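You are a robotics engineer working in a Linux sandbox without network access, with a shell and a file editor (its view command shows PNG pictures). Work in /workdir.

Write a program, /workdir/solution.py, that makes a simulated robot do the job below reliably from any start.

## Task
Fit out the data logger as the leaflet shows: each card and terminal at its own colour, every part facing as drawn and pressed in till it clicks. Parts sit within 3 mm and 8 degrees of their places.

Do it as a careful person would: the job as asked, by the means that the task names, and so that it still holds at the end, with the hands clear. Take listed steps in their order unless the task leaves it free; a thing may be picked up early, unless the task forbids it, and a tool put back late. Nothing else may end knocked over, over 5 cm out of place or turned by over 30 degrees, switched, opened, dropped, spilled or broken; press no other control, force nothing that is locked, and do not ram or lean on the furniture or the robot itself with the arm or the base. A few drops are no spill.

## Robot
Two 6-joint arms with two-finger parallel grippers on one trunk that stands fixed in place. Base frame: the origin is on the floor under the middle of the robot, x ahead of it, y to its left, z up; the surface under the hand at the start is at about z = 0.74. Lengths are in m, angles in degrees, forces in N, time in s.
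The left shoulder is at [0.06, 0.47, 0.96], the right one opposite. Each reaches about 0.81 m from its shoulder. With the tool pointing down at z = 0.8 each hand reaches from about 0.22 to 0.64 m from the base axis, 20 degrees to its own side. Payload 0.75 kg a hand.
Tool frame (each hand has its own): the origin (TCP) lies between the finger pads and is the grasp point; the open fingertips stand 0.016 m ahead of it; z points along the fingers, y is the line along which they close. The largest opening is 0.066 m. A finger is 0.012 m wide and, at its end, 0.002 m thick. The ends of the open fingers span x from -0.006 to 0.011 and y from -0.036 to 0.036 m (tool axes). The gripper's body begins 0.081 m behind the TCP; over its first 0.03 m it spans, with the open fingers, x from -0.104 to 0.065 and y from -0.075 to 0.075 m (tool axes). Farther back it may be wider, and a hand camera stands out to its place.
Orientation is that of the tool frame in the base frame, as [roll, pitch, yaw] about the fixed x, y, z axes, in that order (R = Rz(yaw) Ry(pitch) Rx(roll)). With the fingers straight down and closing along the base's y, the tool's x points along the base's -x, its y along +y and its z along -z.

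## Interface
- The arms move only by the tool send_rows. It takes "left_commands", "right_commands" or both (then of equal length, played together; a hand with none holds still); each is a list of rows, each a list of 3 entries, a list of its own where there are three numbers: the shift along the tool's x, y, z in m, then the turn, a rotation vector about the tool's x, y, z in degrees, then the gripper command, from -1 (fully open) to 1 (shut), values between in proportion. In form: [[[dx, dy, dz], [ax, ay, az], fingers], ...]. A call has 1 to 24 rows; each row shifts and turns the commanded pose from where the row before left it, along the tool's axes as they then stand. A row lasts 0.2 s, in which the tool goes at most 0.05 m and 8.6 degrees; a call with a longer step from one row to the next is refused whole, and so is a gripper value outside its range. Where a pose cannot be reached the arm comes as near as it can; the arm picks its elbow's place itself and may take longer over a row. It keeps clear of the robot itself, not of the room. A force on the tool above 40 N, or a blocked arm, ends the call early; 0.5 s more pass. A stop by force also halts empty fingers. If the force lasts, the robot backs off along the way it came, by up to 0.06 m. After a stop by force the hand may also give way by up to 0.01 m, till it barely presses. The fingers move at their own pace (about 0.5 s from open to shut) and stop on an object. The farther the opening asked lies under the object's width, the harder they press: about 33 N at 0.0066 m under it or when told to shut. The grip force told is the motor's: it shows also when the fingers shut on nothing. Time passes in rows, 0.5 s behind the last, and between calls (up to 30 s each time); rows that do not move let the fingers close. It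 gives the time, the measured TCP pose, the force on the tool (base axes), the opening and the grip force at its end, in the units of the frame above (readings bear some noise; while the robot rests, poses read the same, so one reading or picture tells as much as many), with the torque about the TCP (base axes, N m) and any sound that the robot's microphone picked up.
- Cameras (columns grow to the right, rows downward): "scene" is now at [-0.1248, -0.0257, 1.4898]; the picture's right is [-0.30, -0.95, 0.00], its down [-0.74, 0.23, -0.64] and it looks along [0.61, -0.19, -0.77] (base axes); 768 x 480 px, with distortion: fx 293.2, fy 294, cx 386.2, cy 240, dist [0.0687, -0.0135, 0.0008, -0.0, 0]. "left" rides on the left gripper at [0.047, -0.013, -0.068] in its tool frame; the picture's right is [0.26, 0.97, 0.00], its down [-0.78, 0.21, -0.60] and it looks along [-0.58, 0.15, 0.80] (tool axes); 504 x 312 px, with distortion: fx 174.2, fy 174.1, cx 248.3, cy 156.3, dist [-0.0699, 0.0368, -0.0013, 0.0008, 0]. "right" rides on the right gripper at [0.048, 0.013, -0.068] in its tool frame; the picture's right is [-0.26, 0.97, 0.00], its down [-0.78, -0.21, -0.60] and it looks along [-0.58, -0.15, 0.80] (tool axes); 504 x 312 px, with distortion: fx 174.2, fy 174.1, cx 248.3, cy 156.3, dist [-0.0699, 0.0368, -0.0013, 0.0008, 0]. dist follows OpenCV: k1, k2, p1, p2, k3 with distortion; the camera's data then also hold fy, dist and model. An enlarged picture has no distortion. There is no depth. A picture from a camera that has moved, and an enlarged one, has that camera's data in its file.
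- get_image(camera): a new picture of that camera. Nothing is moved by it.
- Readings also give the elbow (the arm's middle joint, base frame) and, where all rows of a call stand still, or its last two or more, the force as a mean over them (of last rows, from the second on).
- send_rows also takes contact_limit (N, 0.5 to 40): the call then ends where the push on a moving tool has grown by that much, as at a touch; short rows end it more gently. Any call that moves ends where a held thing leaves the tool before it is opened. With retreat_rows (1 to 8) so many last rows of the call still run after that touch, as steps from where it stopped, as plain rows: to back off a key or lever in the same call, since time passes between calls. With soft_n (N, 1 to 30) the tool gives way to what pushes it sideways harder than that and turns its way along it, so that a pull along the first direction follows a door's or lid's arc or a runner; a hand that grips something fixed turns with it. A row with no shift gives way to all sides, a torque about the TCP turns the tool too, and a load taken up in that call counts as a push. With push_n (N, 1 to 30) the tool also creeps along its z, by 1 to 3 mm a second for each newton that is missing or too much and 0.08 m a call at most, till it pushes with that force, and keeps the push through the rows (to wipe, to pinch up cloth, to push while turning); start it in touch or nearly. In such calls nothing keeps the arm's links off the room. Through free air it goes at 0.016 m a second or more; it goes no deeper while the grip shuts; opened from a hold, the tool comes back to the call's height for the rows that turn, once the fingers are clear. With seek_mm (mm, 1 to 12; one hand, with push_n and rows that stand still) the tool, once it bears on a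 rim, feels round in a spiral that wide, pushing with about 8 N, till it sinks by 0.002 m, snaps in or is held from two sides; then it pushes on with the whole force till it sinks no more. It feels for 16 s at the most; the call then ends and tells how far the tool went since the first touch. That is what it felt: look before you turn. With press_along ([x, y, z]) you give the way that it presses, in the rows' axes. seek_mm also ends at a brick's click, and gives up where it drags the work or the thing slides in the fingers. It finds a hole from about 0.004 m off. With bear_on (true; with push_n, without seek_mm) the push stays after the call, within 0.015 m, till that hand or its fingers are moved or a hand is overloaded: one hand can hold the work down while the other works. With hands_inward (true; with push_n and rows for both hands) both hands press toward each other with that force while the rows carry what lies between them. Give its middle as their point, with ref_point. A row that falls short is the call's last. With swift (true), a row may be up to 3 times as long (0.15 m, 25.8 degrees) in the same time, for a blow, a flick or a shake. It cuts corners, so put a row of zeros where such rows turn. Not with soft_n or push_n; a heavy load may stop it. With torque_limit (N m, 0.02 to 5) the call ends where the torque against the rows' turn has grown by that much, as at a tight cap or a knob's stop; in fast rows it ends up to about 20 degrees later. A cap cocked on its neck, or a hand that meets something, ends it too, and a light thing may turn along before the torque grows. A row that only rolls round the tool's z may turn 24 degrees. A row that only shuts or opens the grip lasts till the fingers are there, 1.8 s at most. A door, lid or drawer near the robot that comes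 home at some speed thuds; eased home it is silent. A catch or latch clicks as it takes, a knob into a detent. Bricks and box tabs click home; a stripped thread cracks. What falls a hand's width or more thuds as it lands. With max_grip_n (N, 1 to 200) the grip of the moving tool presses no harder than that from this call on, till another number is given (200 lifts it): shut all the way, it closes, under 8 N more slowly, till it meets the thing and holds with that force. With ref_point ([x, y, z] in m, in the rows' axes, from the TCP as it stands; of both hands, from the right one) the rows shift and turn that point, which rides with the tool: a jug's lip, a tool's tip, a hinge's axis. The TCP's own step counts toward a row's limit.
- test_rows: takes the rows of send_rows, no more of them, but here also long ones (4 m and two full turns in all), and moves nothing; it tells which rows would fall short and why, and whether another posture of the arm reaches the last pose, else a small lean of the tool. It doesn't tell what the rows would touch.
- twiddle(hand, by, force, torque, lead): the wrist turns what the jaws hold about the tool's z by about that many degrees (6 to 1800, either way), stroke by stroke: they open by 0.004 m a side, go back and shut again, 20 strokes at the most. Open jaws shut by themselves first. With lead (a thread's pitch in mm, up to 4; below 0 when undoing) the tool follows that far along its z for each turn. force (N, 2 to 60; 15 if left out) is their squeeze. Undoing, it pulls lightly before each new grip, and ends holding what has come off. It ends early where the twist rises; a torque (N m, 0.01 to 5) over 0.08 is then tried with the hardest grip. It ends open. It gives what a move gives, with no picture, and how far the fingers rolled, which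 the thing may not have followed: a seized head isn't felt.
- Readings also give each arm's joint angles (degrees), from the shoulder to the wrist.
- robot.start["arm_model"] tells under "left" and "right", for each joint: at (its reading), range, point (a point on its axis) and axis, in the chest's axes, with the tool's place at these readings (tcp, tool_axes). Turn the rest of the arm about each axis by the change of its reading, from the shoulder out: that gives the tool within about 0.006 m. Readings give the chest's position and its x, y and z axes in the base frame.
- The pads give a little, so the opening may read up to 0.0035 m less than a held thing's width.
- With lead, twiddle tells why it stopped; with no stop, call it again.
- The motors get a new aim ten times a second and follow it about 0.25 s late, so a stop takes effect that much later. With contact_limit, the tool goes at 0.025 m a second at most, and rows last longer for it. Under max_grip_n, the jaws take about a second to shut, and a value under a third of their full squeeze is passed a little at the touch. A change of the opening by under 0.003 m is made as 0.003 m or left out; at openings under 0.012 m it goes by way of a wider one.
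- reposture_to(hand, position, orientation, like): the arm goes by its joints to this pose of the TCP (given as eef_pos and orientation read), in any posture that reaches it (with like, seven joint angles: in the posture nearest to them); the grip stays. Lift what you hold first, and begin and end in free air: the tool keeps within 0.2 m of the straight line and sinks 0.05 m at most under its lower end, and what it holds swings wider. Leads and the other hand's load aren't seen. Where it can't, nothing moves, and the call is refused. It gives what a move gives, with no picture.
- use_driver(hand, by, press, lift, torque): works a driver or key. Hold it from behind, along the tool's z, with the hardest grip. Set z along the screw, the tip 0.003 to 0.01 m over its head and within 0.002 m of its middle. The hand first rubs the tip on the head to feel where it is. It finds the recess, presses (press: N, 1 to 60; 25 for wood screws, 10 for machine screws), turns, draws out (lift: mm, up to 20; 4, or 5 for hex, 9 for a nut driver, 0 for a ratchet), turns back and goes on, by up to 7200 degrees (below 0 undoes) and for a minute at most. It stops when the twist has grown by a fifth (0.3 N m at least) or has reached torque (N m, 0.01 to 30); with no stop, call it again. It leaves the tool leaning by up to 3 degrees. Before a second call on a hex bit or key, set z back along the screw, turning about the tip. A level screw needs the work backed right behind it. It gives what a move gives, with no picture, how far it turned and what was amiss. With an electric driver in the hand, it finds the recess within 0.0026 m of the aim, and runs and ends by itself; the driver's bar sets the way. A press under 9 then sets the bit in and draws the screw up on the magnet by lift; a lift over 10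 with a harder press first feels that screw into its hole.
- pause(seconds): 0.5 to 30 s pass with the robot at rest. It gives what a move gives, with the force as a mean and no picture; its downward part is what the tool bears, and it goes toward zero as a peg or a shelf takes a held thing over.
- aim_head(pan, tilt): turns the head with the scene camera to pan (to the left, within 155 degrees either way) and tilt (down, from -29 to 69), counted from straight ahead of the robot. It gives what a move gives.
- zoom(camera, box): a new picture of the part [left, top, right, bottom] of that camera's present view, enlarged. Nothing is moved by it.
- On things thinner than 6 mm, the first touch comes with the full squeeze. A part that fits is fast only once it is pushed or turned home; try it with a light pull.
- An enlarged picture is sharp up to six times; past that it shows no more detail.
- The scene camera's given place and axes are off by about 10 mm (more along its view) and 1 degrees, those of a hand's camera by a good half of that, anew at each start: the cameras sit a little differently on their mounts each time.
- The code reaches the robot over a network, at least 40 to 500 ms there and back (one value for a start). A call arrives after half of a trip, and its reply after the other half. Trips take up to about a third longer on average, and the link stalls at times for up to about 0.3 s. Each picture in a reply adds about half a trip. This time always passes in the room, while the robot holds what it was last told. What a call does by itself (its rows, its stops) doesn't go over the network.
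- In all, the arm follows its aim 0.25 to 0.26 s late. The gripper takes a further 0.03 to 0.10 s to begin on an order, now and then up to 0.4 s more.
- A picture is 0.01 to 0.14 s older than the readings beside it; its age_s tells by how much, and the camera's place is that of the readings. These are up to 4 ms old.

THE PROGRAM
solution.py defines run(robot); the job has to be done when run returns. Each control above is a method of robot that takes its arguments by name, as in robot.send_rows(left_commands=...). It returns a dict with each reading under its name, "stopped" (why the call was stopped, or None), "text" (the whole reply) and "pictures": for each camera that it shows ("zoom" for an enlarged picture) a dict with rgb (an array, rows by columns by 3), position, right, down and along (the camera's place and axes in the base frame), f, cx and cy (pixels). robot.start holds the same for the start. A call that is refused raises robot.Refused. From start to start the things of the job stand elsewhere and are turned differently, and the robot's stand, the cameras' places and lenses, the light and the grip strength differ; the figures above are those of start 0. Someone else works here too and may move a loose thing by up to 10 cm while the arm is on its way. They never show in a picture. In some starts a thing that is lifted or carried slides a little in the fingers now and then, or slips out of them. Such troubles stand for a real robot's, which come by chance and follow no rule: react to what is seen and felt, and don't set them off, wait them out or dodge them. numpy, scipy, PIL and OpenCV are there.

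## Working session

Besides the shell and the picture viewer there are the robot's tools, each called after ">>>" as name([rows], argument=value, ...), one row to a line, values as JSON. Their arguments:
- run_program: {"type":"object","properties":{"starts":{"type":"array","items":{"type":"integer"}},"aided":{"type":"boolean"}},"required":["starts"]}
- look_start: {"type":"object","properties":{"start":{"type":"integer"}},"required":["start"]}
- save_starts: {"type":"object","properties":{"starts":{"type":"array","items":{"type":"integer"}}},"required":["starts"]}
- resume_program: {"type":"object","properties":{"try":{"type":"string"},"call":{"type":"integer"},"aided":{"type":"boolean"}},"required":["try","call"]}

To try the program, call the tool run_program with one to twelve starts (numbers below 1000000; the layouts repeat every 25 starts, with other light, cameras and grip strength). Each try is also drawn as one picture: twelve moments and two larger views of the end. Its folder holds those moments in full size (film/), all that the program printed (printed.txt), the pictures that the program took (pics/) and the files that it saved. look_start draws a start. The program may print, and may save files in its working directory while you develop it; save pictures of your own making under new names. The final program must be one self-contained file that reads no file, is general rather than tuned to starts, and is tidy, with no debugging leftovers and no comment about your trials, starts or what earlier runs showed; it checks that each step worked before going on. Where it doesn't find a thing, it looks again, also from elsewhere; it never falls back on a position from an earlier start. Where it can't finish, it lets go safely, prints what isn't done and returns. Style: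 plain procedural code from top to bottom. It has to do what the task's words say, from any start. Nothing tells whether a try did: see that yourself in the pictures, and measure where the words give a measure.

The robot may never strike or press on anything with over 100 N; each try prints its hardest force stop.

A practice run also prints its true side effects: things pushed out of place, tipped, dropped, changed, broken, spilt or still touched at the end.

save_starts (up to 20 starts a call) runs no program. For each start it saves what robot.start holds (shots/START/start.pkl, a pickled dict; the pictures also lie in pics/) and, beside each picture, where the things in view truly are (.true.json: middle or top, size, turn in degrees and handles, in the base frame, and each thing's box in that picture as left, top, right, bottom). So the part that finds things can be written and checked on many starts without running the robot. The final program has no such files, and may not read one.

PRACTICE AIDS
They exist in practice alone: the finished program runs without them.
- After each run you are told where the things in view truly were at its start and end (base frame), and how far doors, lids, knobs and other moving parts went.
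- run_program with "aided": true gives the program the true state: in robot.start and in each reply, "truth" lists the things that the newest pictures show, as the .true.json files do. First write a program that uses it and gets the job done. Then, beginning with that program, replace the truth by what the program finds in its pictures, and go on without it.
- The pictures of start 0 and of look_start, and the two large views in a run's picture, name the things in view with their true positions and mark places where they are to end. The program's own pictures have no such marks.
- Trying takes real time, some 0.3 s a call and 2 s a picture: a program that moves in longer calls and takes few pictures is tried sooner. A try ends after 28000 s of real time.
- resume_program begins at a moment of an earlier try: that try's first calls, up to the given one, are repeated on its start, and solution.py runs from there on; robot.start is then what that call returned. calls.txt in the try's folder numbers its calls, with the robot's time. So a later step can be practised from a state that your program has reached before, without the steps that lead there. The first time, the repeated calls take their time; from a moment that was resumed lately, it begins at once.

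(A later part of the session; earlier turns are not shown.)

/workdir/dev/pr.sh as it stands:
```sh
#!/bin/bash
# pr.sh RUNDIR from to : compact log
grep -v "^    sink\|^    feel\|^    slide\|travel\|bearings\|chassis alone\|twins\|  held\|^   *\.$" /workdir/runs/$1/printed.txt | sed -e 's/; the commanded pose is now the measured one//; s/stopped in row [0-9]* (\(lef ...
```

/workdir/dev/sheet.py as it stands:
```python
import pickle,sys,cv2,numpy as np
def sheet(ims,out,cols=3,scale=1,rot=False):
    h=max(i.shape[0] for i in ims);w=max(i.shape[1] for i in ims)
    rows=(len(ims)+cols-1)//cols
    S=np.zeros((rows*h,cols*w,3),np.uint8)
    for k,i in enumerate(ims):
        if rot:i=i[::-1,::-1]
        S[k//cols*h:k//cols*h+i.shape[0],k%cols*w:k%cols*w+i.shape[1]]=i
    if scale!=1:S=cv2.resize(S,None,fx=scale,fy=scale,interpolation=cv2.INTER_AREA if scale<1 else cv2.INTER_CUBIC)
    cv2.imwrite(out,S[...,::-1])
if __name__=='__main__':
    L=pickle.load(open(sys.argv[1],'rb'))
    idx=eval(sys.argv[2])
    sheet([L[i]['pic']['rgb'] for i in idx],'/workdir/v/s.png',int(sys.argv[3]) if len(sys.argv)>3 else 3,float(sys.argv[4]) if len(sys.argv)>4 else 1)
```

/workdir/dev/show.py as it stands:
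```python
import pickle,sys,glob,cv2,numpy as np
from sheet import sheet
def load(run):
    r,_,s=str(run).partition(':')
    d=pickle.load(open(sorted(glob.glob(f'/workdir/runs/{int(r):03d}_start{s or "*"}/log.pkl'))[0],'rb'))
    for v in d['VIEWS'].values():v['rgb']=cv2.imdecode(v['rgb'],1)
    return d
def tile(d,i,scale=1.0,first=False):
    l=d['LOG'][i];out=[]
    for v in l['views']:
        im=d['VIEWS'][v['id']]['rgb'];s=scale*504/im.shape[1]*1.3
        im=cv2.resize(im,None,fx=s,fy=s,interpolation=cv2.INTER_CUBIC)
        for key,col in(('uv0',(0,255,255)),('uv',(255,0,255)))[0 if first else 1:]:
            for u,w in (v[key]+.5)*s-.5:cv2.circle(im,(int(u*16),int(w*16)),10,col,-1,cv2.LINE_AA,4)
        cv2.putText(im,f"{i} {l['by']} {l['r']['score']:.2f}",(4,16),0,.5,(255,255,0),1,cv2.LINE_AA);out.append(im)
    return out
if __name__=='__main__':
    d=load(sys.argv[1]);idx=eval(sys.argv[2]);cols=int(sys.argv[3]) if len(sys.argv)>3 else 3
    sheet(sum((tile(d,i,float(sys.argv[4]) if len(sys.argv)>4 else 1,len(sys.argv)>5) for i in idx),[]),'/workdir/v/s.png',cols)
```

```bash
cd /workdir; sed -n '/== card retainer/,$p' runs/026_start8/printed.txt | sed -e 's/  */ /g; s/\[ /[/g; s/ \]/]/g' | cut -c1-170 | awk '/gripped/{f=1} f' | head -60; ls runs/026_start8/ runs/026_start8/film
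```

```text
 gripped 13.4 of 14
 travel right [28. 62. 29. 28. 75. -68.] lift [-5. 0. -5. 0.] short 0
 [161] bearings right [-1.1 1.9 -0.4 -0.4 -0. -0.2] 0.55 prior [3. 3.3 4.3 0.9 1. 1.]
 chassis alone [0. -0.4 0.1 0.2 -0. 0.]
 [162] held [0.3 0.2 0.8 -0.5 0.2 0.1] 0.82
 misfit [2.2 34.9] [-0.2 0.6 0.4]
 sink [2.2 10.5] [1.4 -1.3 10.9] [-0.3 0.4 0.3] [-4.1 -1.8 1.9] [0. -0.3 -0.8 0.3 -0. -0.]
 sink [3.1 4.4] [2.5 -1.6 5.] [-0.4 0.1 0.1] [2. 1.5 1.8] [0.1 0.3 -1.9 0.5 0.8 0.1]
 sink [1.9 -1.4] [-0.6 -1.3 -0.7] [-0.4 0.9 0.6] [-7.9 -4.2 0.3] [0.2 -0.1 -1.8 0.2 0.5 0.3]
 sink [1.5 -2.1] [-0.3 -0.8 -1.5] [-0.4 0.9 0.7] [-6.5 -4.5 0.6] [0.2 -0.6 -0.8 0.3 -0.3 0.1]
 [163] bearings right [0.3 0.3 0. -0.3 0.1 -0.1] 0.56 prior [0.8 0.9 1.1 0.3 0.3 0.3]
 chassis alone [-0. -0.5 0.3 0.2 -0.1 0.1]
 [164] held [0. 0. -0.1 -0.2 -0. 0.1] 0.82
 misfit [2.7 15.] [-0.3 1.2 0.7]
 sink [0.8 0.3] [0.2 -0.4 0.8] [-0.4 0.9 0.4] [2.1 0.8 0.7] [0.2 -0.1 -2.2 0.1 0.5 0.3]
 sink [2.3 2.7] [1.4 0.6 3.1] [-0.3 0.6 0.6] [-11.4 -5.5 -0.6] [0.2 -0.7 -0.5 0.2 -0.4 -0.1]
 sink [2.1 1.5] [1.1 0.8 1.9] [-0.3 0.6 0.6] [-11.3 -5.9 -0.9] [0.2 -0.5 -0.9 0.1 0.1 0.]
 sink [2. 1.3] [1.1 0.8 1.8] [-0.3 0.6 0.6] [-0.7 -0.3 -0.1] [0.2 -0.5 -1. 0. 0.3 0.1]
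 sink [1.5 -0.1] [0.4 0.1 0.7] [-0.6 0.7 0.9] [-8.2 -5.1 -0.1] [0.1 -0.7 -0.5 0.2 -0.1 0.]
 sink [2. -0.6] [0.9 0.2 0.2] [-0.6 0.5 0.9] [0.6 0.7 1.3] [0.1 -0.6 -0.6 0.3 0. 0.2]
 sink [1.4 -1.7] [-0. 0.5 -1.1] [-0.5 0.7 0.9] [2.9 2.5 1.] [0. -0.6 -0.8 0.2 0.2 0.3]
 feel [1.4 2.9] [-0.1 0.4 3.5] [-0.5 0.7 0.9] [1.5 1.4 1.3] [0. -0.3 -1. 0.2 0.1 0.3]
 feel [1.5 1.2] [0.2 0.4 1.8] [-0.4 0.9 0.9] [-11.7 -5.8 1.3] [0.1 -0.5 -0.5 0.1 -0.3 0.2]
 feel [1.8 -5.4] [0.7 -1.5 -4.6] [-0.5 0.9 -0.1] [13.8 7.4 0.5] [0.2 -1.4 -1.4 0.1 0.6 0.]
 [165] bearings right [-0.1 0.1 -0.3 -0.2 0.1 -0.2] 0.59 prior [1. 1.1 1.5 0.3 0.4 0.3]
 [166] held [-0.2 -0.1 0. 0.4 -1. 0.1] 0.8
 misfit [0.8 1.2] [0.6 0.7 -0.2]
 sink [1.7 0.6] [1. -1.1 1.2] [0.4 0.6 -0.2] [-4.1 -1.5 -1.3] [0.3 -1.4 -1.2 -0.2 0.3 -0.1]
 sink [1.3 0.1] [1.1 -0.4 0.3] [0.1 0.1 -0.] [9. 4.7 1.] [0.3 -1.4 -1.3 -0.1 0.6 -0.]
 sink [1.5 0.3] [1.3 -0.3 0.3] [0. -0. -0.1] [-2.1 -1.1 -0.4] [0.3 -1.3 -1.3 -0. 0.7 -0.1]
 sink [1.1 5.] [0.6 -0.4 5.1] [-0.1 0. 0.4] [-7.8 -3.8 -2.1] [0.4 -1.6 0.2 0.2 -0.5 -0.5]
 sink [1.2 5.] [0.7 -0.4 5.1] [-0.1 -0.1 0.3] [-2.6 -1.9 -0.6] [0.4 -1.4 0.4 0.3 -0.8 -0.5]
 sink [1.4 0.7] [0.9 -0.7 0.8] [-0.1 -0.1 0.3] [5. 1.8 0.6] [0.5 -1.5 0.2 0.2 -0.5 -0.2]
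 sink [1.3 0.7] [0.9 -0.6 0.8] [-0.1 -0.1 0.2] [1.1 -0.8 -0.2] [0.5 -1.4 0.1 0.3 -0.4 -0.1]
 sink [1.5 0.4] [1.3 -0.5 0.4] [0. -0.1 -0.1] [9.5 4.1 3.6] [0.5 -1.3 -0.2 0.3 -0.1 -0.1]
 sink [1.2 0.4] [1.1 -0.5 0.4] [0. -0. 0.] [9.9 3.9 1.9] [0.6 -1.4 0.1 0.3 -0.1 -0.1]
 sink [1.3 -0.1] [1. -0.3 0.2] [0.2 -0. -0.2] [13.2 6.5 2.8] [0.6 -1. -0.8 0. 0.6 0.1]
 sink [1.3 -0.1] [1. -0.3 0.2] [0.2 -0. -0.2] [4.6 0.6 1.9] [0.7 -0.8 -0.8 -0.1 0.6 0.]
 sunk to [1.3 -0.1] [4.6 0.6 1.9]
 travel right [-3. -22. 118. -5. 84. -3.] lift [0. 0. 0. 0.] short 0
-- call 577 cpu 81
 [167] [168] scores card retainer [0.72]
 found card retainer 0.72 [592.9 -12.2 837.9] [-0. -1. 1.] True inf
 travel right [45. 50. 55. -19. 37. -158.] lift [0. 0. 0. 0.] short 0
 [170] bearings right [-1.3 -1.1 -2.8 -0.5 0.4 -0.2] 0.57 prior [2.6 3. 4.8 0.9 0.7 0.7]
 chassis alone [-0. -0.2 1.6 -0.4 -0.1 0.5]
 sink [2.6 11.4] [2.3 1.2 11.4] [0.6 -0.2 0.2] [-7.2 -7.3 -0.4] [-0. -0.5 -0.9 -0.6 -0. 0.6]
 sink [3. 8.] [3. -0.4 8.] [0.1 -0.1 -0.1] [-4.6 -4.1 0.4] [0.2 -0.4 -0.7 -0.3 0.1 0.4]
 sink [1.9 6.4] [1.9 0.2 6.4] [0. 0. -0.3] [1.7 1.1 1.4] [0.2 -0.1 -0.7 -0. 0.2 -0.]
 sink [1.3 -0.3] [1.1 -0.6 -0.3] [-0.5 0.1 -0.3] [-1.4 -1.6 0.8] [0.1 -0.3 -0.9 0.6 0.4 -0.5]
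 sink [1.6 -4.6] [-1.5 -0.2 -4.6] [-0.9 1.1 0.3] [-7.2 -7.9 0.] [0.1 -0.6 -0.7 -0.4 -0.1 0.7]
 sink [0.6 7.7] [-0.6 0.2 7.7] [-0.6 1.1 -0.4] [-5.4 -5. 0.4] [0. -0.5 -0.4 -0.3 -0.7 0.2]
 sink [2.1 8.9] [2. 0.6 8.9] [-0.4 0.3 -0.4] [-0.3 -0.4 2.] [0. -0.3 -0.4 0.3 -0.2 -0.4]
 sink [1.6 5.5] [0.4 1.5 5.5] [-0.4 0.7 0.2] [-1.9 -3.1 1.7] [0.2 -0.4 -0.5 -0.5 0.4 0.5]
 sink [1.3 5.3] [-0.1 1.3 5.3] [-0.8 0.6 -0.1] [-5. -5.9 2.9] [-0. -0.3 -0.4 0.1 0.1 -0.]
 sink [1.3 5.2] [-0.1 1.3 5.2] [-0.8 0.6 -0.2] [-2.2 -1.5 5.1] [-0.2 -0.1 -0.3 0.4 0. -0.2]
 touched right [-0.1 1.3 2.2] [0.56 0.32 -0.77]
 slide 0.0 [0.6 -0. -0.1] [0.1 -0.2 -0.] [-2.4 -1.1 7.9]
 slide 2.9 [0.7 0.2 -0.2] [0.3 -0.1 0.1] [3.5 3.6 10.4]
 slide 5.8 [0.9 0.3 -0.3] [0.4 -0.1 -0.] [-0.9 -0.6 14.4]
runs/026_start8/:
calls.txt
film
film.png
log.pkl
pics
printed.txt
solution.py

runs/026_start8/film:
00_0s.png
01_58s.png
02_93s.png
03_133s.png
04_186s.png
05_258s.png
06_356s.png
07_490s.png
08_672s.png
09_786s.png
10_918s.png
11_1070s.png
```

```bash
cd /workdir/dev; python3 show.py 26:8 "[162,164,165,166,168,170]" 2 1.2
```

```text
(no output)
```

View /workdir/v/s.png

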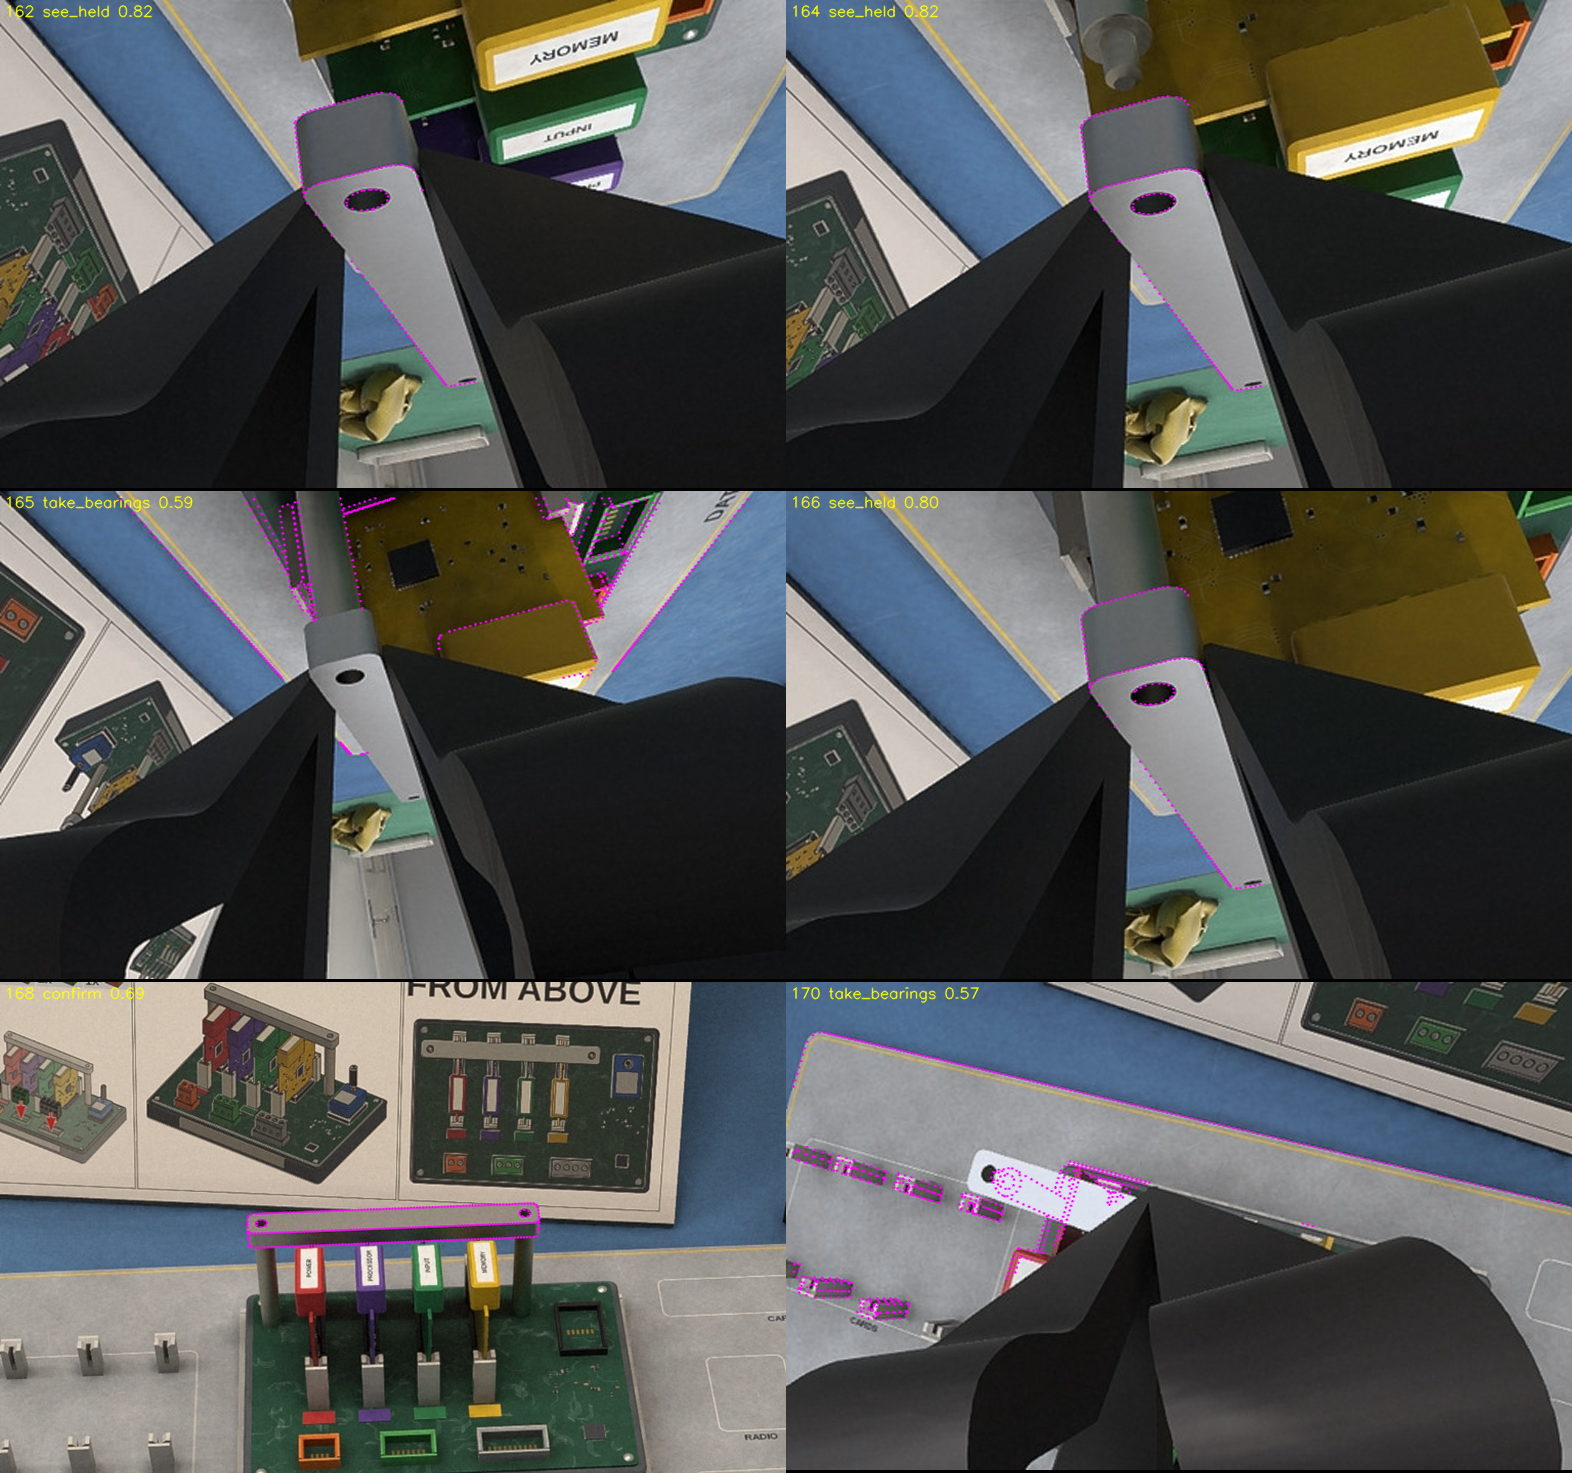

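```bash
cd /workdir/dev; python3 - <<'E'
from show import *
d=load('26:8')
ims=[]
for i,box in ((168,(170,150,440,290)),(170,(120,100,300,200)),(171,None),(172,None),(174,(170,150,440,290)),(180,(170,150,440,290))):
    l=d['LOG'][i];im=d['VIEWS'][l['views'][0]['id']]['rgb'];print(i,l['by'],im.shape)
    if box: im=im[box[1]:box[3],box[0]:box[2]] if im.shape[1]<600 else im[int(box[1]*1.1):int(box[3]*1.15),int(box[0]*1.15):int(box[2]*1.35)]
    s=780/im.shape[1];ims.append(cv2.resize(im,None,fx=s,fy=s,interpolation=cv2.INTER_CUBIC))
sheet(ims,'/workdir/v/s.png',2)
E
```

```text
168 confirm (480, 768, 3)
170 take_bearings (313, 504, 3)
171 take_bearings (313, 504, 3)
172 take_bearings (313, 504, 3)
174 confirm (480, 768, 3)
180 confirm (480, 768, 3)
```

View /workdir/v/s.png

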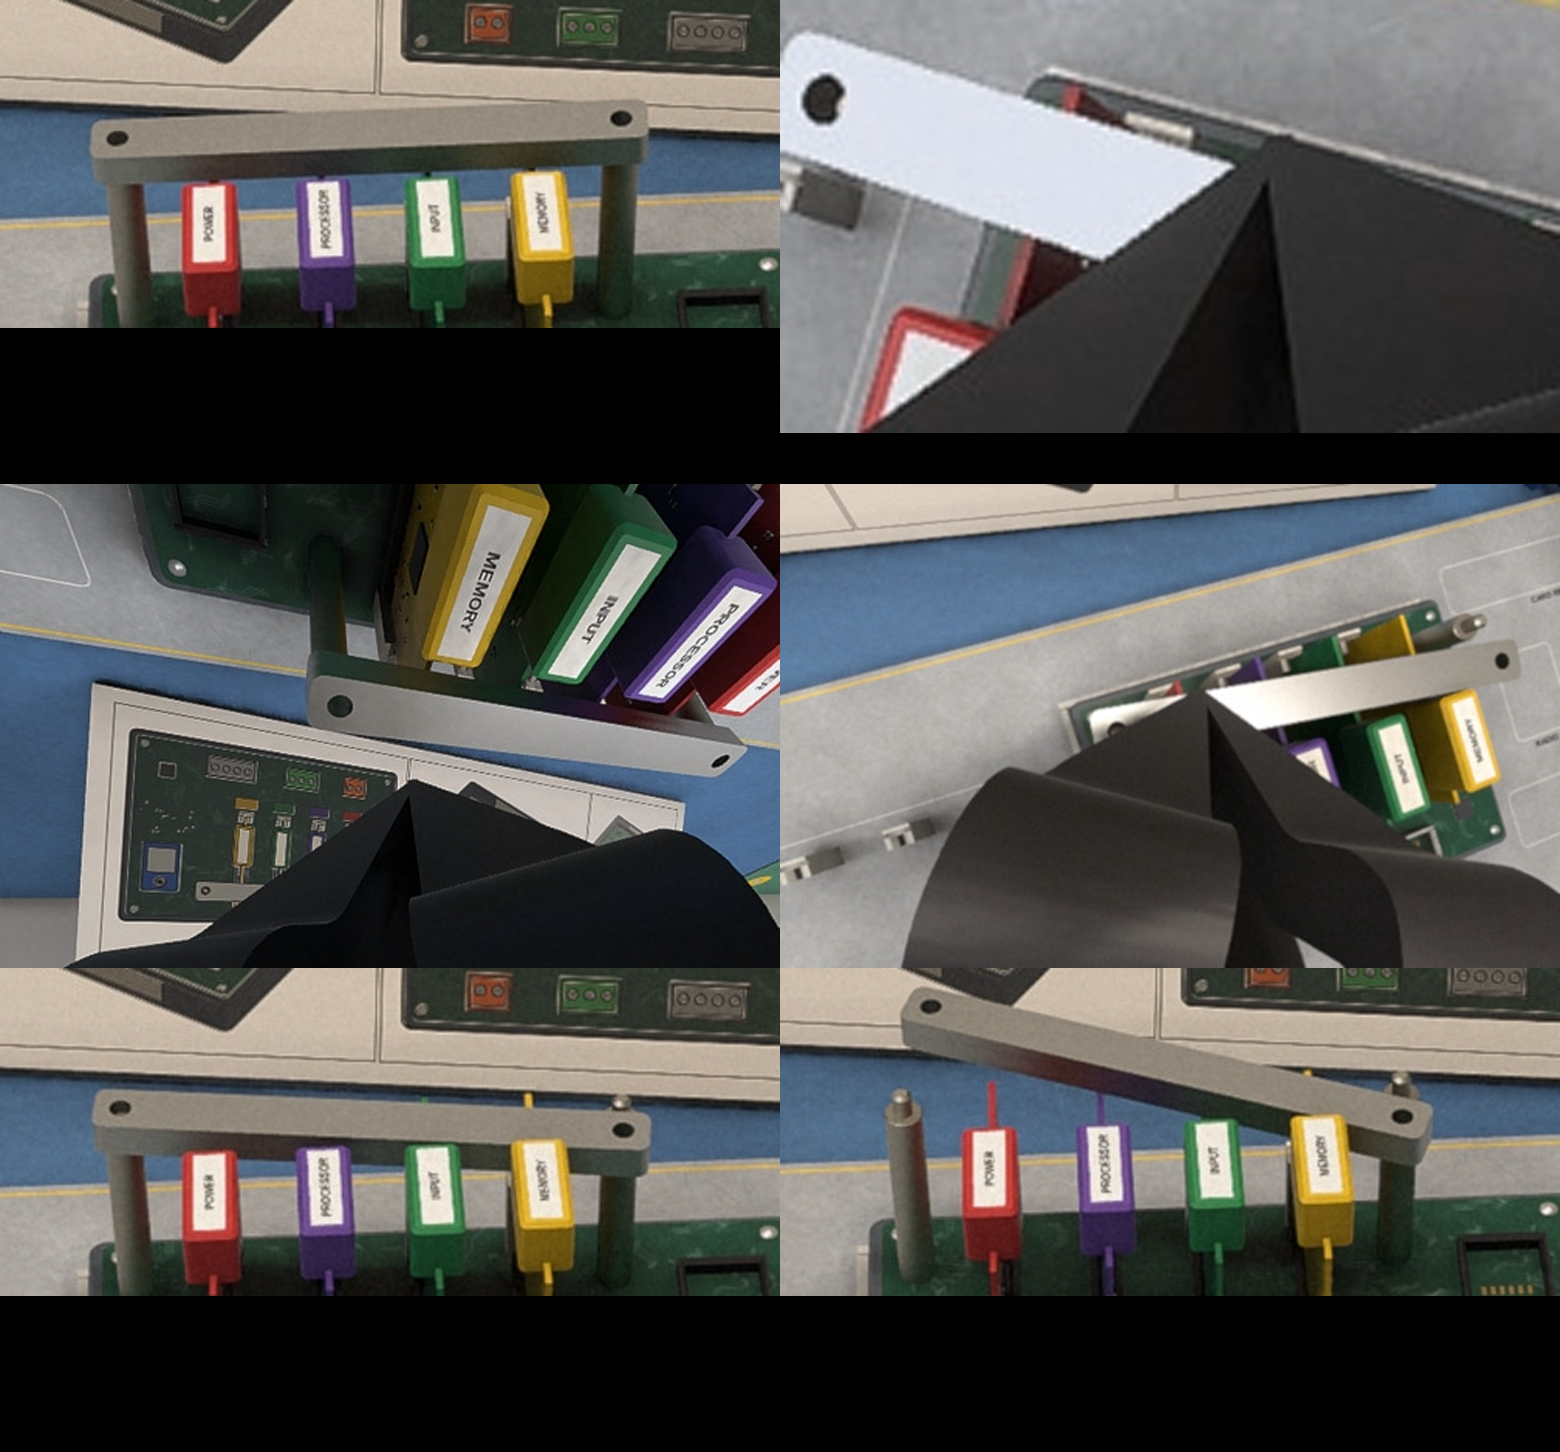

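```bash
cd /workdir; for s in 1 2 7; do echo "=========== $s"; dev/pr.sh 026_start$s | sed -n '/== card retainer/,/== radio/p' | head -60; done; grep -l reposture runs/0*/solution.py | head -30; head -60 src/t3.py
```

```text
=========== 1
== card retainer
-- call 495 cpu 76
 [142] [143] scores card retainer [0.75]
 found card retainer 0.75 [656.7 -191.1 753.1] [-0. -0. -166.] False inf
 plan card retainer 15.9 5.4 (0, 20) [320. 0. 740.]
 right tips [0. 20. 5.] closing [-1. 0. 0.] along [-0.03 0.1 -0.99] [0. 0.1 -0.99] x up 0.1
 [145] seen [5.4 -2.5 2.9 1.4 -1.8 -0.4] [0.72] 0.77
 at grip [-0.9 -0.4 -1.8] [-0.8 1.7 0.]
 gripped 13.3 of 14
 misfit [2.7 23.3] [-1. -0.2 0.8]
 down [2.6 -0.7] [-1.1 -2.8 5.5]
-- call 536 cpu 78
 [148] [149] scores card retainer [0.77]
 found card retainer 0.77 [315.9 1.8 746.4] [2. 1. -179.] False inf
 plan card retainer 5.1 1.6 (0, 0) home
 left tips [0. -54. 5.] closing [-1. 0. 0.] along [0.03 -0.73 -0.68] [0. -0.74 -0.67] x up -0.73
 [152] seen [1.2 -1.7 -2. -0.7 1. -0.4] [0.62] 0.65
 at grip [-0.1 0.2 0.1] [0. 0.2 0.1]
 gripped 13.3 of 14
 misfit [3.4 27.9] [3.8 -0.6 0.3]
 misfit [1.1 15.3] [0.2 -0.2 -0.3]
 misfit [1.5 1.7] [-2.4 -0.2 0.4]
 slid 10.9 of 9.5 effort 0 [-1.3 -0.1 -2.9] [3. -3.1]
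 misfit [5.9 18.] [-2.5 -0.7 0.4]
 misfit [1.1 14.7] [0.2 0. -0.3]
 misfit [0.8 6.5] [-1. 0.3 -0.2]
 slid 9.4 of 4.7 effort 0 [11.4 -6. -2.4] [0.9 -2.9]
 misfit [3.6 18.7] [-1.6 0.4 -0.1]
 misfit [1.7 6.5] [-0.9 0.1 0.4]
 slid 7.5 of 4.7 effort 0 [7.4 -3. -2.] [-0.1 -4.2]
 misfit [5.3 21.8] [-1.7 -0.6 -0.]
 misfit [1.2 17.6] [-0. -0.2 0.3]
 misfit [2.4 1.8] [-1.3 0.3 -0.]
 sunk to [1.7 -1.6] [-14.1 10.6 7.7]
-- call 699 cpu 85
 [178] [179] scores card retainer [0.79]
 found card retainer 0.79 [590.7 19.3 836.9] [0. 1. -179.] True inf
 touched left [0.6 -1. 1.1] [0.56 -0.32 -0.77]
 heard snap
 slid -1.0 of -8.1 effort 4.7 [0.7 -1.6 11.2] [0.3 -0.1]
== radio module
=========== 2
== card retainer
-- call 1666 cpu 147
 [437] [438] scores card retainer [0.71]
 found card retainer 0.71 [651.9 -227.4 753.2] [-0. 0. -92.] False inf
 plan card retainer 12.6 0.3 (0, 0) [320. 0. 740.]
 right tips [0. -20. 5.] closing [1. 0. 0.] along [0.31 -0.01 -0.95] [0. 0.31 -0.95] x up 0.31
 [440] seen [0.8 -4.4 -4.2 0.2 -2.4 -0.8] [0.74] 0.64
 at grip [0.1 0.5 0.1] [0.2 -0.1 0.1]
 gripped 12.9 of 14
 misfit [1.8 28.] [-0.7 0.1 -0.5]
 down [1.1 -5.4] [-1.6 -3.9 5.7]
-- call 1709 cpu 149
 [443] [444] scores card retainer [0.76]
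 found card retainer 0.76 [320. 4.5 745.5] [0. -1. 1.] False inf
 plan card retainer 7.0 1.9 (0, 0) home
 left tips [0. 40. 5.] closing [1. 0. -0.] along [0.02 -0.81 -0.59] [0.01 -0.81 -0.59] x up -0.81
 [447] seen [0.1 -0.4 -0.2 -0.5 -7. -0.3] [0.71] 0.66
 at grip [1. 0.4 3.3] [-0.6 -0.5 1.]
 gripped 12.9 of 14
 misfit [4.7 35.2] [0.3 0.9 -0.5]
 misfit [1.7 12.9] [0.4 0.4 -0.1]
 misfit [2.8 3.3] [-1.3 -0.9 0.6]
 slid 10.2 of 7.9 effort 0.9 [1. -0.9 -3.4] [2.8 -1.8]
 misfit [9.9 22.6] [-2.9 -2. 1.2]
 misfit [1.9 13.9] [0.5 -0.1 0.]
 misfit [0.6 -1.1] [1.3 0.5 -0.1]
 heard snap
 sunk to [0.8 -1.1] [-3.6 3.4 9.]
== radio module
=========== 7
== card retainer
-- call 519 cpu 80
 [158] [159] scores card retainer [0.76]
 found card retainer 0.76 [528.2 -358.1 753.4] [-1. 0. 178.] False inf
 plan card retainer 2.8 0.8 (0, 0) home
 right tips [0. -40. 5.] closing [1. 0. 0.] along [-0.01 -0.5 -0.87] [-0. 0.5 -0.87] x up 0.5
 [161] seen [-0. 3. -0.4 0. -2.7 0.1] [0.87] 0.75
 at grip [0.9 0.6 -1.6] [-0.8 0.9 -0.6]
 gripped 13.2 of 14
 refused right [27. 42. 57. 1. 73. 30.] [25. 42. 46. 29. 68. 108.] it found no way there; nothing moved
 refused right [27. 32. 57. 1. 73. 30.] [25. 42. 46. 29. 68. 108.] it found no way there; nothing moved
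 refused right [27. 12. 56. 1. 73. 30.] [25. 33. 46. 29. 68. 108.] it found no way there; nothing moved
 misfit [7.1 11.8] [0.3 1.3 0.]
 down [0.7 -0.2] [-7. -4.5 8.4]
-- call 575 cpu 82
 [163] [164] scores card retainer [0.76]
 found card retainer 0.76 [527. -359.8 753.4] [-1. 0. 177.] False inf
 plan card retainer 2.9 1.0 (0, 0) home
 right tips [0. -40. 5.] closing [-1. 0. 0.] along [-0.02 -0.59 -0.81] [-0. 0.59 -0.81] x up -0.59
 [166] seen [-0.1 0.3 0.7 0.6 1. 0.1] [0.69] 0.68
 at grip [0.3 0.4 0.7] [0.1 -0.1 -0.3]
 gripped 12.7 of 14
 misfit [2. 31.7] [-0.8 0.3 -0.4]
 misfit [2. 15.1] [-0.4 0.5 0.3]
 misfit [0.6 4.1] [-0.2 0.4 -0.]
 sunk to [2.3 -0.3] [6.6 0.7 5.9]
-- call 628 cpu 85
 [173] [174] scores card retainer [0.76]
 found card retainer 0.76 [579.8 -70.9 836.8] [-0. -0. -0.] True inf
 touched right [1.5 1.1 0.4] [0.35 0.35 -0.87]
 heard snap
 slid -1.1 of -7.4 effort 1.6 [3.3 1.9 9.1] [0.2 -0.2]
== radio module
runs/008_start0/solution.py
runs/009_start0/solution.py
runs/010_start0/solution.py
runs/011_start0/solution.py
runs/012_start0/solution.py
runs/013_start0/solution.py
runs/014_start0/solution.py
runs/015_start0/solution.py
runs/016_start0/solution.py
runs/017_start0/solution.py
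runs/018_start1/solution.py
runs/018_start5/solution.py
runs/019_start1/solution.py
runs/019_start5/solution.py
runs/020_start0/solution.py
runs/020_start10/solution.py
runs/020_start2/solution.py
runs/020_start3/solution.py
runs/020_start4/solution.py
runs/020_start6/solution.py
runs/020_start7/solution.py
runs/020_start8/solution.py
runs/021_start0/solution.py
runs/022_start0/solution.py
runs/022_start1/solution.py
runs/022_start7/solution.py
runs/023_start1/solution.py
runs/023_start7/solution.py
runs/024_start1/solution.py
runs/024_start7/solution.py
def wake(robot):
    note_reply(robot.start)
    LENSES.update(robot.start['pictures'])
    for hand, arm in ARMS.items():
        arm['told'] = inv(arm['read']) @ camera_pose(robot.start['pictures'][hand])
        jump(robot, hand, joints_for(hand, shift(310, 480 * SIDE[hand], 1030) @ leaning(0, 0)))
        find_mount(robot, hand)
    find_chassis(robot)
    for part in PARTS:
        if part['name'] in RACK:
            part.update(T=WORLD['chassis'] @ shift(y=RACK[part['name']]), lodged=True)
    C = WORLD['chassis']
    for hand, s in SIDE.items():
        travel(robot, hand, shift(500, 100 * s, 940) @ leaning(-20 * s, 45, 180))
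        take_bearings(hand, [hand_view(robot, hand, apply(C, (0, 50 * s, 20)), 1.5)])
        park(robot, hand)


def run(robot):
    global EXTRA
    wake(robot)
    C = WORLD['chassis']; EXTRA = []
    truth = {t['name']: t for t in robot.start['truth']}
    D = C @ shift(-543, -truth['logger chassis']['centre'][1] * 1000, -748)
    def keep(tag, view, **k):
        EXTRA.append(dict(tag=tag, id=view['id'], T=view['T'], cover=view['cover'], truth=truth, D=D, **k))
    for y in (-200, 150):
        keep('wide', scene_view(robot, (480, y, 748), 3))
    for part in PARTS[4:]:
        t = truth[part['name']]; p = apply(D, np.array(t['centre']) * 1000)
        keep('scene', scene_view(robot, p, 6), name=part['name'])
        part['T'] = shift(p[0], p[1], t['foot_top_z'][0] * 1000) @ spin(2, t['yaw'] + 90) @ part['rests'][0]
    for part in PARTS[4:]:
        t = truth[part['name']]; p = apply(D, np.array(t['centre']) * 1000)
        hand = 'right' if p[1] < 0 else 'left'
        for a in (0, 90):
            if vantage(robot, hand, p, spin(2, t['yaw'] + a)[:3, 0], 1.7 if part['name'] == 'card retainer' else 1):
                keep('hand', hand_view(robot, hand, p, 4 if part['name'] != 'card retainer' else 2.5), name=part['name'], hand=hand, spread=tool_doubt(hand)[1], pivot=tool_now(hand)[:3, 3])
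        if hand == 'left':
            park(robot, hand)
```

```bash
cd /workdir; dev/pr.sh 026_start2 | sed -n '/== radio/,$p' | head -230
```

```text
== radio module
-- call 1805 cpu 153
 [460] [461] scores radio module [0.74]
 found radio module 0.74 [450.2 114.2 760.] [-83. -40. 40.] False inf
 plan radio module 7.9 0.0 (0, 0) [310. 6. 752.]
 left tips [0. 0. 12.] closing [1. -0. 0.] along [-0. 0. -1.] [0. -0. -1.] x up 0.0
 [464] seen [-1.1 0.5 0.2 0.6 0. 0.2] [0.69] 0.71
 at grip [-0.9 -0.3 0.5] [0.6 0.8 -0.]
 gripped 35.0 of 36.0
 misfit [2.1 27.1] [0.9 -0.4 -0.1]
 down [0.6 0.1] [-1.3 1. 7.9]
-- call 1847 cpu 156
 [466] [467] scores radio module [0.64]
 found radio module 0.64 [322.8 -3.4 752.2] [-53. 91. -90.] False inf
 plan radio module 2.9 0.7 (0, 0) home
 right tips [0. 0. 13.] closing [1. 0. 0.] along [-0.58 0.33 -0.74] [-0.01 0.74 -0.67] x up -0.67
 [469] seen [2.4 -4.7 -9.1 -0.8 -0.2 -1.5] [0.59] 0.66
 at grip [0.6 0.5 -2.2] [-0.2 0.2 0.2]
 gripped 35.0 of 36.0
 misfit [5.5 38.9] [0.5 -0.7 0.8]
 misfit [1.4 13.9] [-0.1 0.2 0.2]
 misfit [1.4 6.5] [0. -0.1 0.1]
 slid 3.0 of 2.7 effort 5.1 [11.7 4.7 -4.6] [0.6 0.3]
 misfit [5.8 22.5] [1.4 -0.2 0.3]
 misfit [1.4 15.1] [-0.1 0.2 0.4]
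 misfit [1.2 4.2] [-0. -0.3 0.]
 sunk to [1.8 2.8] [1.3 -1.5 6.8]
 heard snap
 slid -1.5 of -10.8 effort 13.1 [-2.3 -4. 18.9] [0.9 0.]
== two way terminal
-- call 1946 cpu 161
 [483] [484] scores two way terminal [0.74]
 found two way terminal 0.74 [463.9 -112.5 754.4] [-8. -89. -8.] False 31.7
 plan two way terminal 7.0 0.7 (0, 0) [320. 0. 740.]
 right tips [0. 0. 14.] closing [0. -1. -0.] along [0.65 -0.12 -0.75] [0. 0.74 -0.67] x up 0.66
 [488] seen [-0.9 0. 0.6 1.5 -1. -0.3] [0.68] 0.65
 at grip [-0.3 -0.1 -0.6] [-0.1 0.4 0.1]
 gripped 14.1 of 15.0
 misfit [1.8 34.1] [-0.8 -0. -0.9]
 down [1.2 3.1] [-1.1 -3.2 5.6]
-- call 1981 cpu 164
 [492] [493] scores two way terminal [0.56]
 found two way terminal 0.56 [327.2 2.7 751.9] [1. -0. -90.] False 23.4
 plan two way terminal 0.3 0.1 (0, 0) home
 left tips [0. 0. 14.] closing [0. -1. 0.] along [0.02 -0.3 -0.96] [0.31 0. -0.95] x up 0.3
 [496] [497] [498] [499] [500] seen [3.4 6.2 1.7 -1.3 0.3 0.4] [0.07 0.05 0.03 0.06 0.05] 0.02
-- call 1990 cpu 166
 [501] [502] scores two way terminal [0.02]
 scores two way terminal [0.69 0.45 0.32 0.63 0.18 0.51]
 found two way terminal 0.74 [385.6 8. 751.8] [1. -0. -92.] False 13.1
 plan two way terminal 0.3 0.1 (0, 0) home
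 left tips [0. 0. 14.] closing [0. 1. 0.] along [-0. -0.3 -0.95] [0.31 0. -0.95] x up -0.3
 [525] [526] [527] [528] [529] seen [-1.2 -0.6 1.9 -1.1 1.4 0.5] [0.6 0.71 0.38 0.35 0.46] 0.72
 at grip [-0.4 1.6 -2.2] [1.4 0.8 -0.1]
 gripped 13.7 of 15.0
 misfit [2.7 35.7] [-1.2 -0. 0.]
 misfit [1.1 14.] [0.2 -0.5 -0.]
 misfit [0.4 5.6] [0.2 0.1 -0.3]
 sunk to [0.5 5.4] [-7.4 5.3 11.5]
 heard snap
 slid -6.1 of -13.4 effort 7.1 [-3.2 1.2 17.2] [-0.5 0.5]
== three way terminal
-- call 2064 cpu 173
 [542] [543] scores three way terminal [0.72]
 found three way terminal 0.72 [429.1 -85.8 754.5] [119. -14. 122.] False 0.0
 [547] [548] [549] [550] [551] seen [-0.6 -0.6 -1.2 -0.7 1.2 -0.5] [0.78 0.81 0.78 0.35 0.43] 0.76
 [553] [554] [555] [556] [557] seen [-1.2 -0.1 -0.3 -0.4 -1. -1.2] [0.66 0.7 0.67 0.33 0.35] 0.73
 plan three way terminal 10.9 3.7 (-15, 0) [330. -60. 740.]
 right tips [0. 0. 14.] closing [0. -1. -0.] along [-0.55 0.14 -0.82] [0. 0.81 -0.59] x up 0.57
 [558] seen [-4.3 -1.7 1.9 0.2 0.6 1.3] [0.75] 0.61
 at grip [-1.1 0.2 -1.5] [-0.1 0.3 0.1]
 gripped 21.7 of 22.5
 misfit [1.6 21.2] [-1.8 2.1 1.4]
 down [1.1 2.4] [-1.4 -3.8 6.7]
-- call 2117 cpu 179
 [566] [567] scores three way terminal [0.62]
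 found three way terminal 0.62 [335.2 -57.2 751.9] [-0. -0. -91.] False 36.3
 plan three way terminal 1.0 0.4 (0, 0) home
 left tips [0. 0. 14.] closing [0. -1. 0.] along [-0.01 -0.51 -0.86] [0.5 0. -0.87] x up 0.51
 [570] [571] [572] [573] [574] seen [-3. 1.5 -0.3 -0.5 0.2 -0.5] [0.62 0.72 0.65 0.4 0.39] 0.74
 at grip [0.5 -0.1 0.2] [0.8 0.5 -0.1]
 gripped 21.3 of 22.5
 refused left [56. 49. 65. -0. 48. 4.] [54. 47. 55. -29. 58. -116.] it found no way there; nothing moved
 misfit [3.1 34.3] [2.1 -4.1 0.1]
 misfit [1.1 14.5] [2.6 -0.7 -0.6]
 misfit [2.1 9.3] [-0.1 -0.5 0.7]
 slid 1.9 of 2.4 effort 0.6 [-3.1 3.7 -0.9] [0.3 -0.1]
 misfit [3.2 23.1] [-0.1 0.8 1.]
 misfit [1.5 15.] [1. 0.3 0.5]
 misfit [2.4 9.4] [0.8 0.7 0.1]
 slid 1.5 of 2.3 effort 1.0 [-2.7 3.9 -1.3] [0.4 -0.2]
 misfit [4.4 21.8] [1.3 1.7 -1.1]
 misfit [0.8 11.5] [1.8 2.3 0.5]
 misfit [2.3 9.2] [1.6 1.7 0.5]
 slid 3.6 of 2.5 effort 0 [-0.7 1.6 -0.2] [0.9 -0.5]
 misfit [2.1 17.6] [2.5 2.6 0.8]
 misfit [2.1 9.4] [0.1 -0.2 -0.]
 slid 1.5 of 2.3 effort 1.0 [0. -0.3 -1.6] [0.1 -0.7]
 misfit [1.5 20.] [0.4 1.2 0.1]
 misfit [1.8 9.4] [1. -0.1 0.3]
 slid 2.6 of 2.3 effort 0 [-2.9 3.2 -1.1] [0.3 0.]
 misfit [2.6 17.9] [2.4 1.1 0.5]
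 misfit [2.7 9.3] [1.4 0.9 0.6]
 slid 3.3 of 2.4 effort 0 [1.9 -1.6 -1.5] [1.2 -1.1]
 misfit [6.2 18.4] [1.5 -0.2 0.]
 misfit [0.1 27.9] [0.8 0.1 0.]
 down [0.8 4.] [-2.7 3.4 5.1]
-- call 2369 cpu 190
 [616] jig moved [1.5 -0.6 0. 0. 0. -0.] 0.58
 [617] scores three way terminal [0.72]
 found three way terminal 0.72 [334.7 -61.1 751.7] [-1. -1. -91.] False 35.3
 plan three way terminal 1.1 0.4 (0, 0) home
 left tips [0. 0. 14.] closing [0. 1. 0.] along [-0.01 -0.52 -0.86] [0.5 0. -0.87] x up -0.52
 [620] [621] [622] [623] [624] seen [-0.7 2.1 1.5 0.5 0.6 0.5] [0.64 0.63 0.62 0.47 0.31] 0.48
 at grip [-0.3 -0.3 0.5] [0.1 -0. -0.1]
 gripped 21.3 of 22.5
 misfit [3.5 35.7] [-0.3 -0.5 -0.3]
CAPPED
cpu 193 pictures 400 calls 2401 not done ['three way terminal', 'four way terminal']
```

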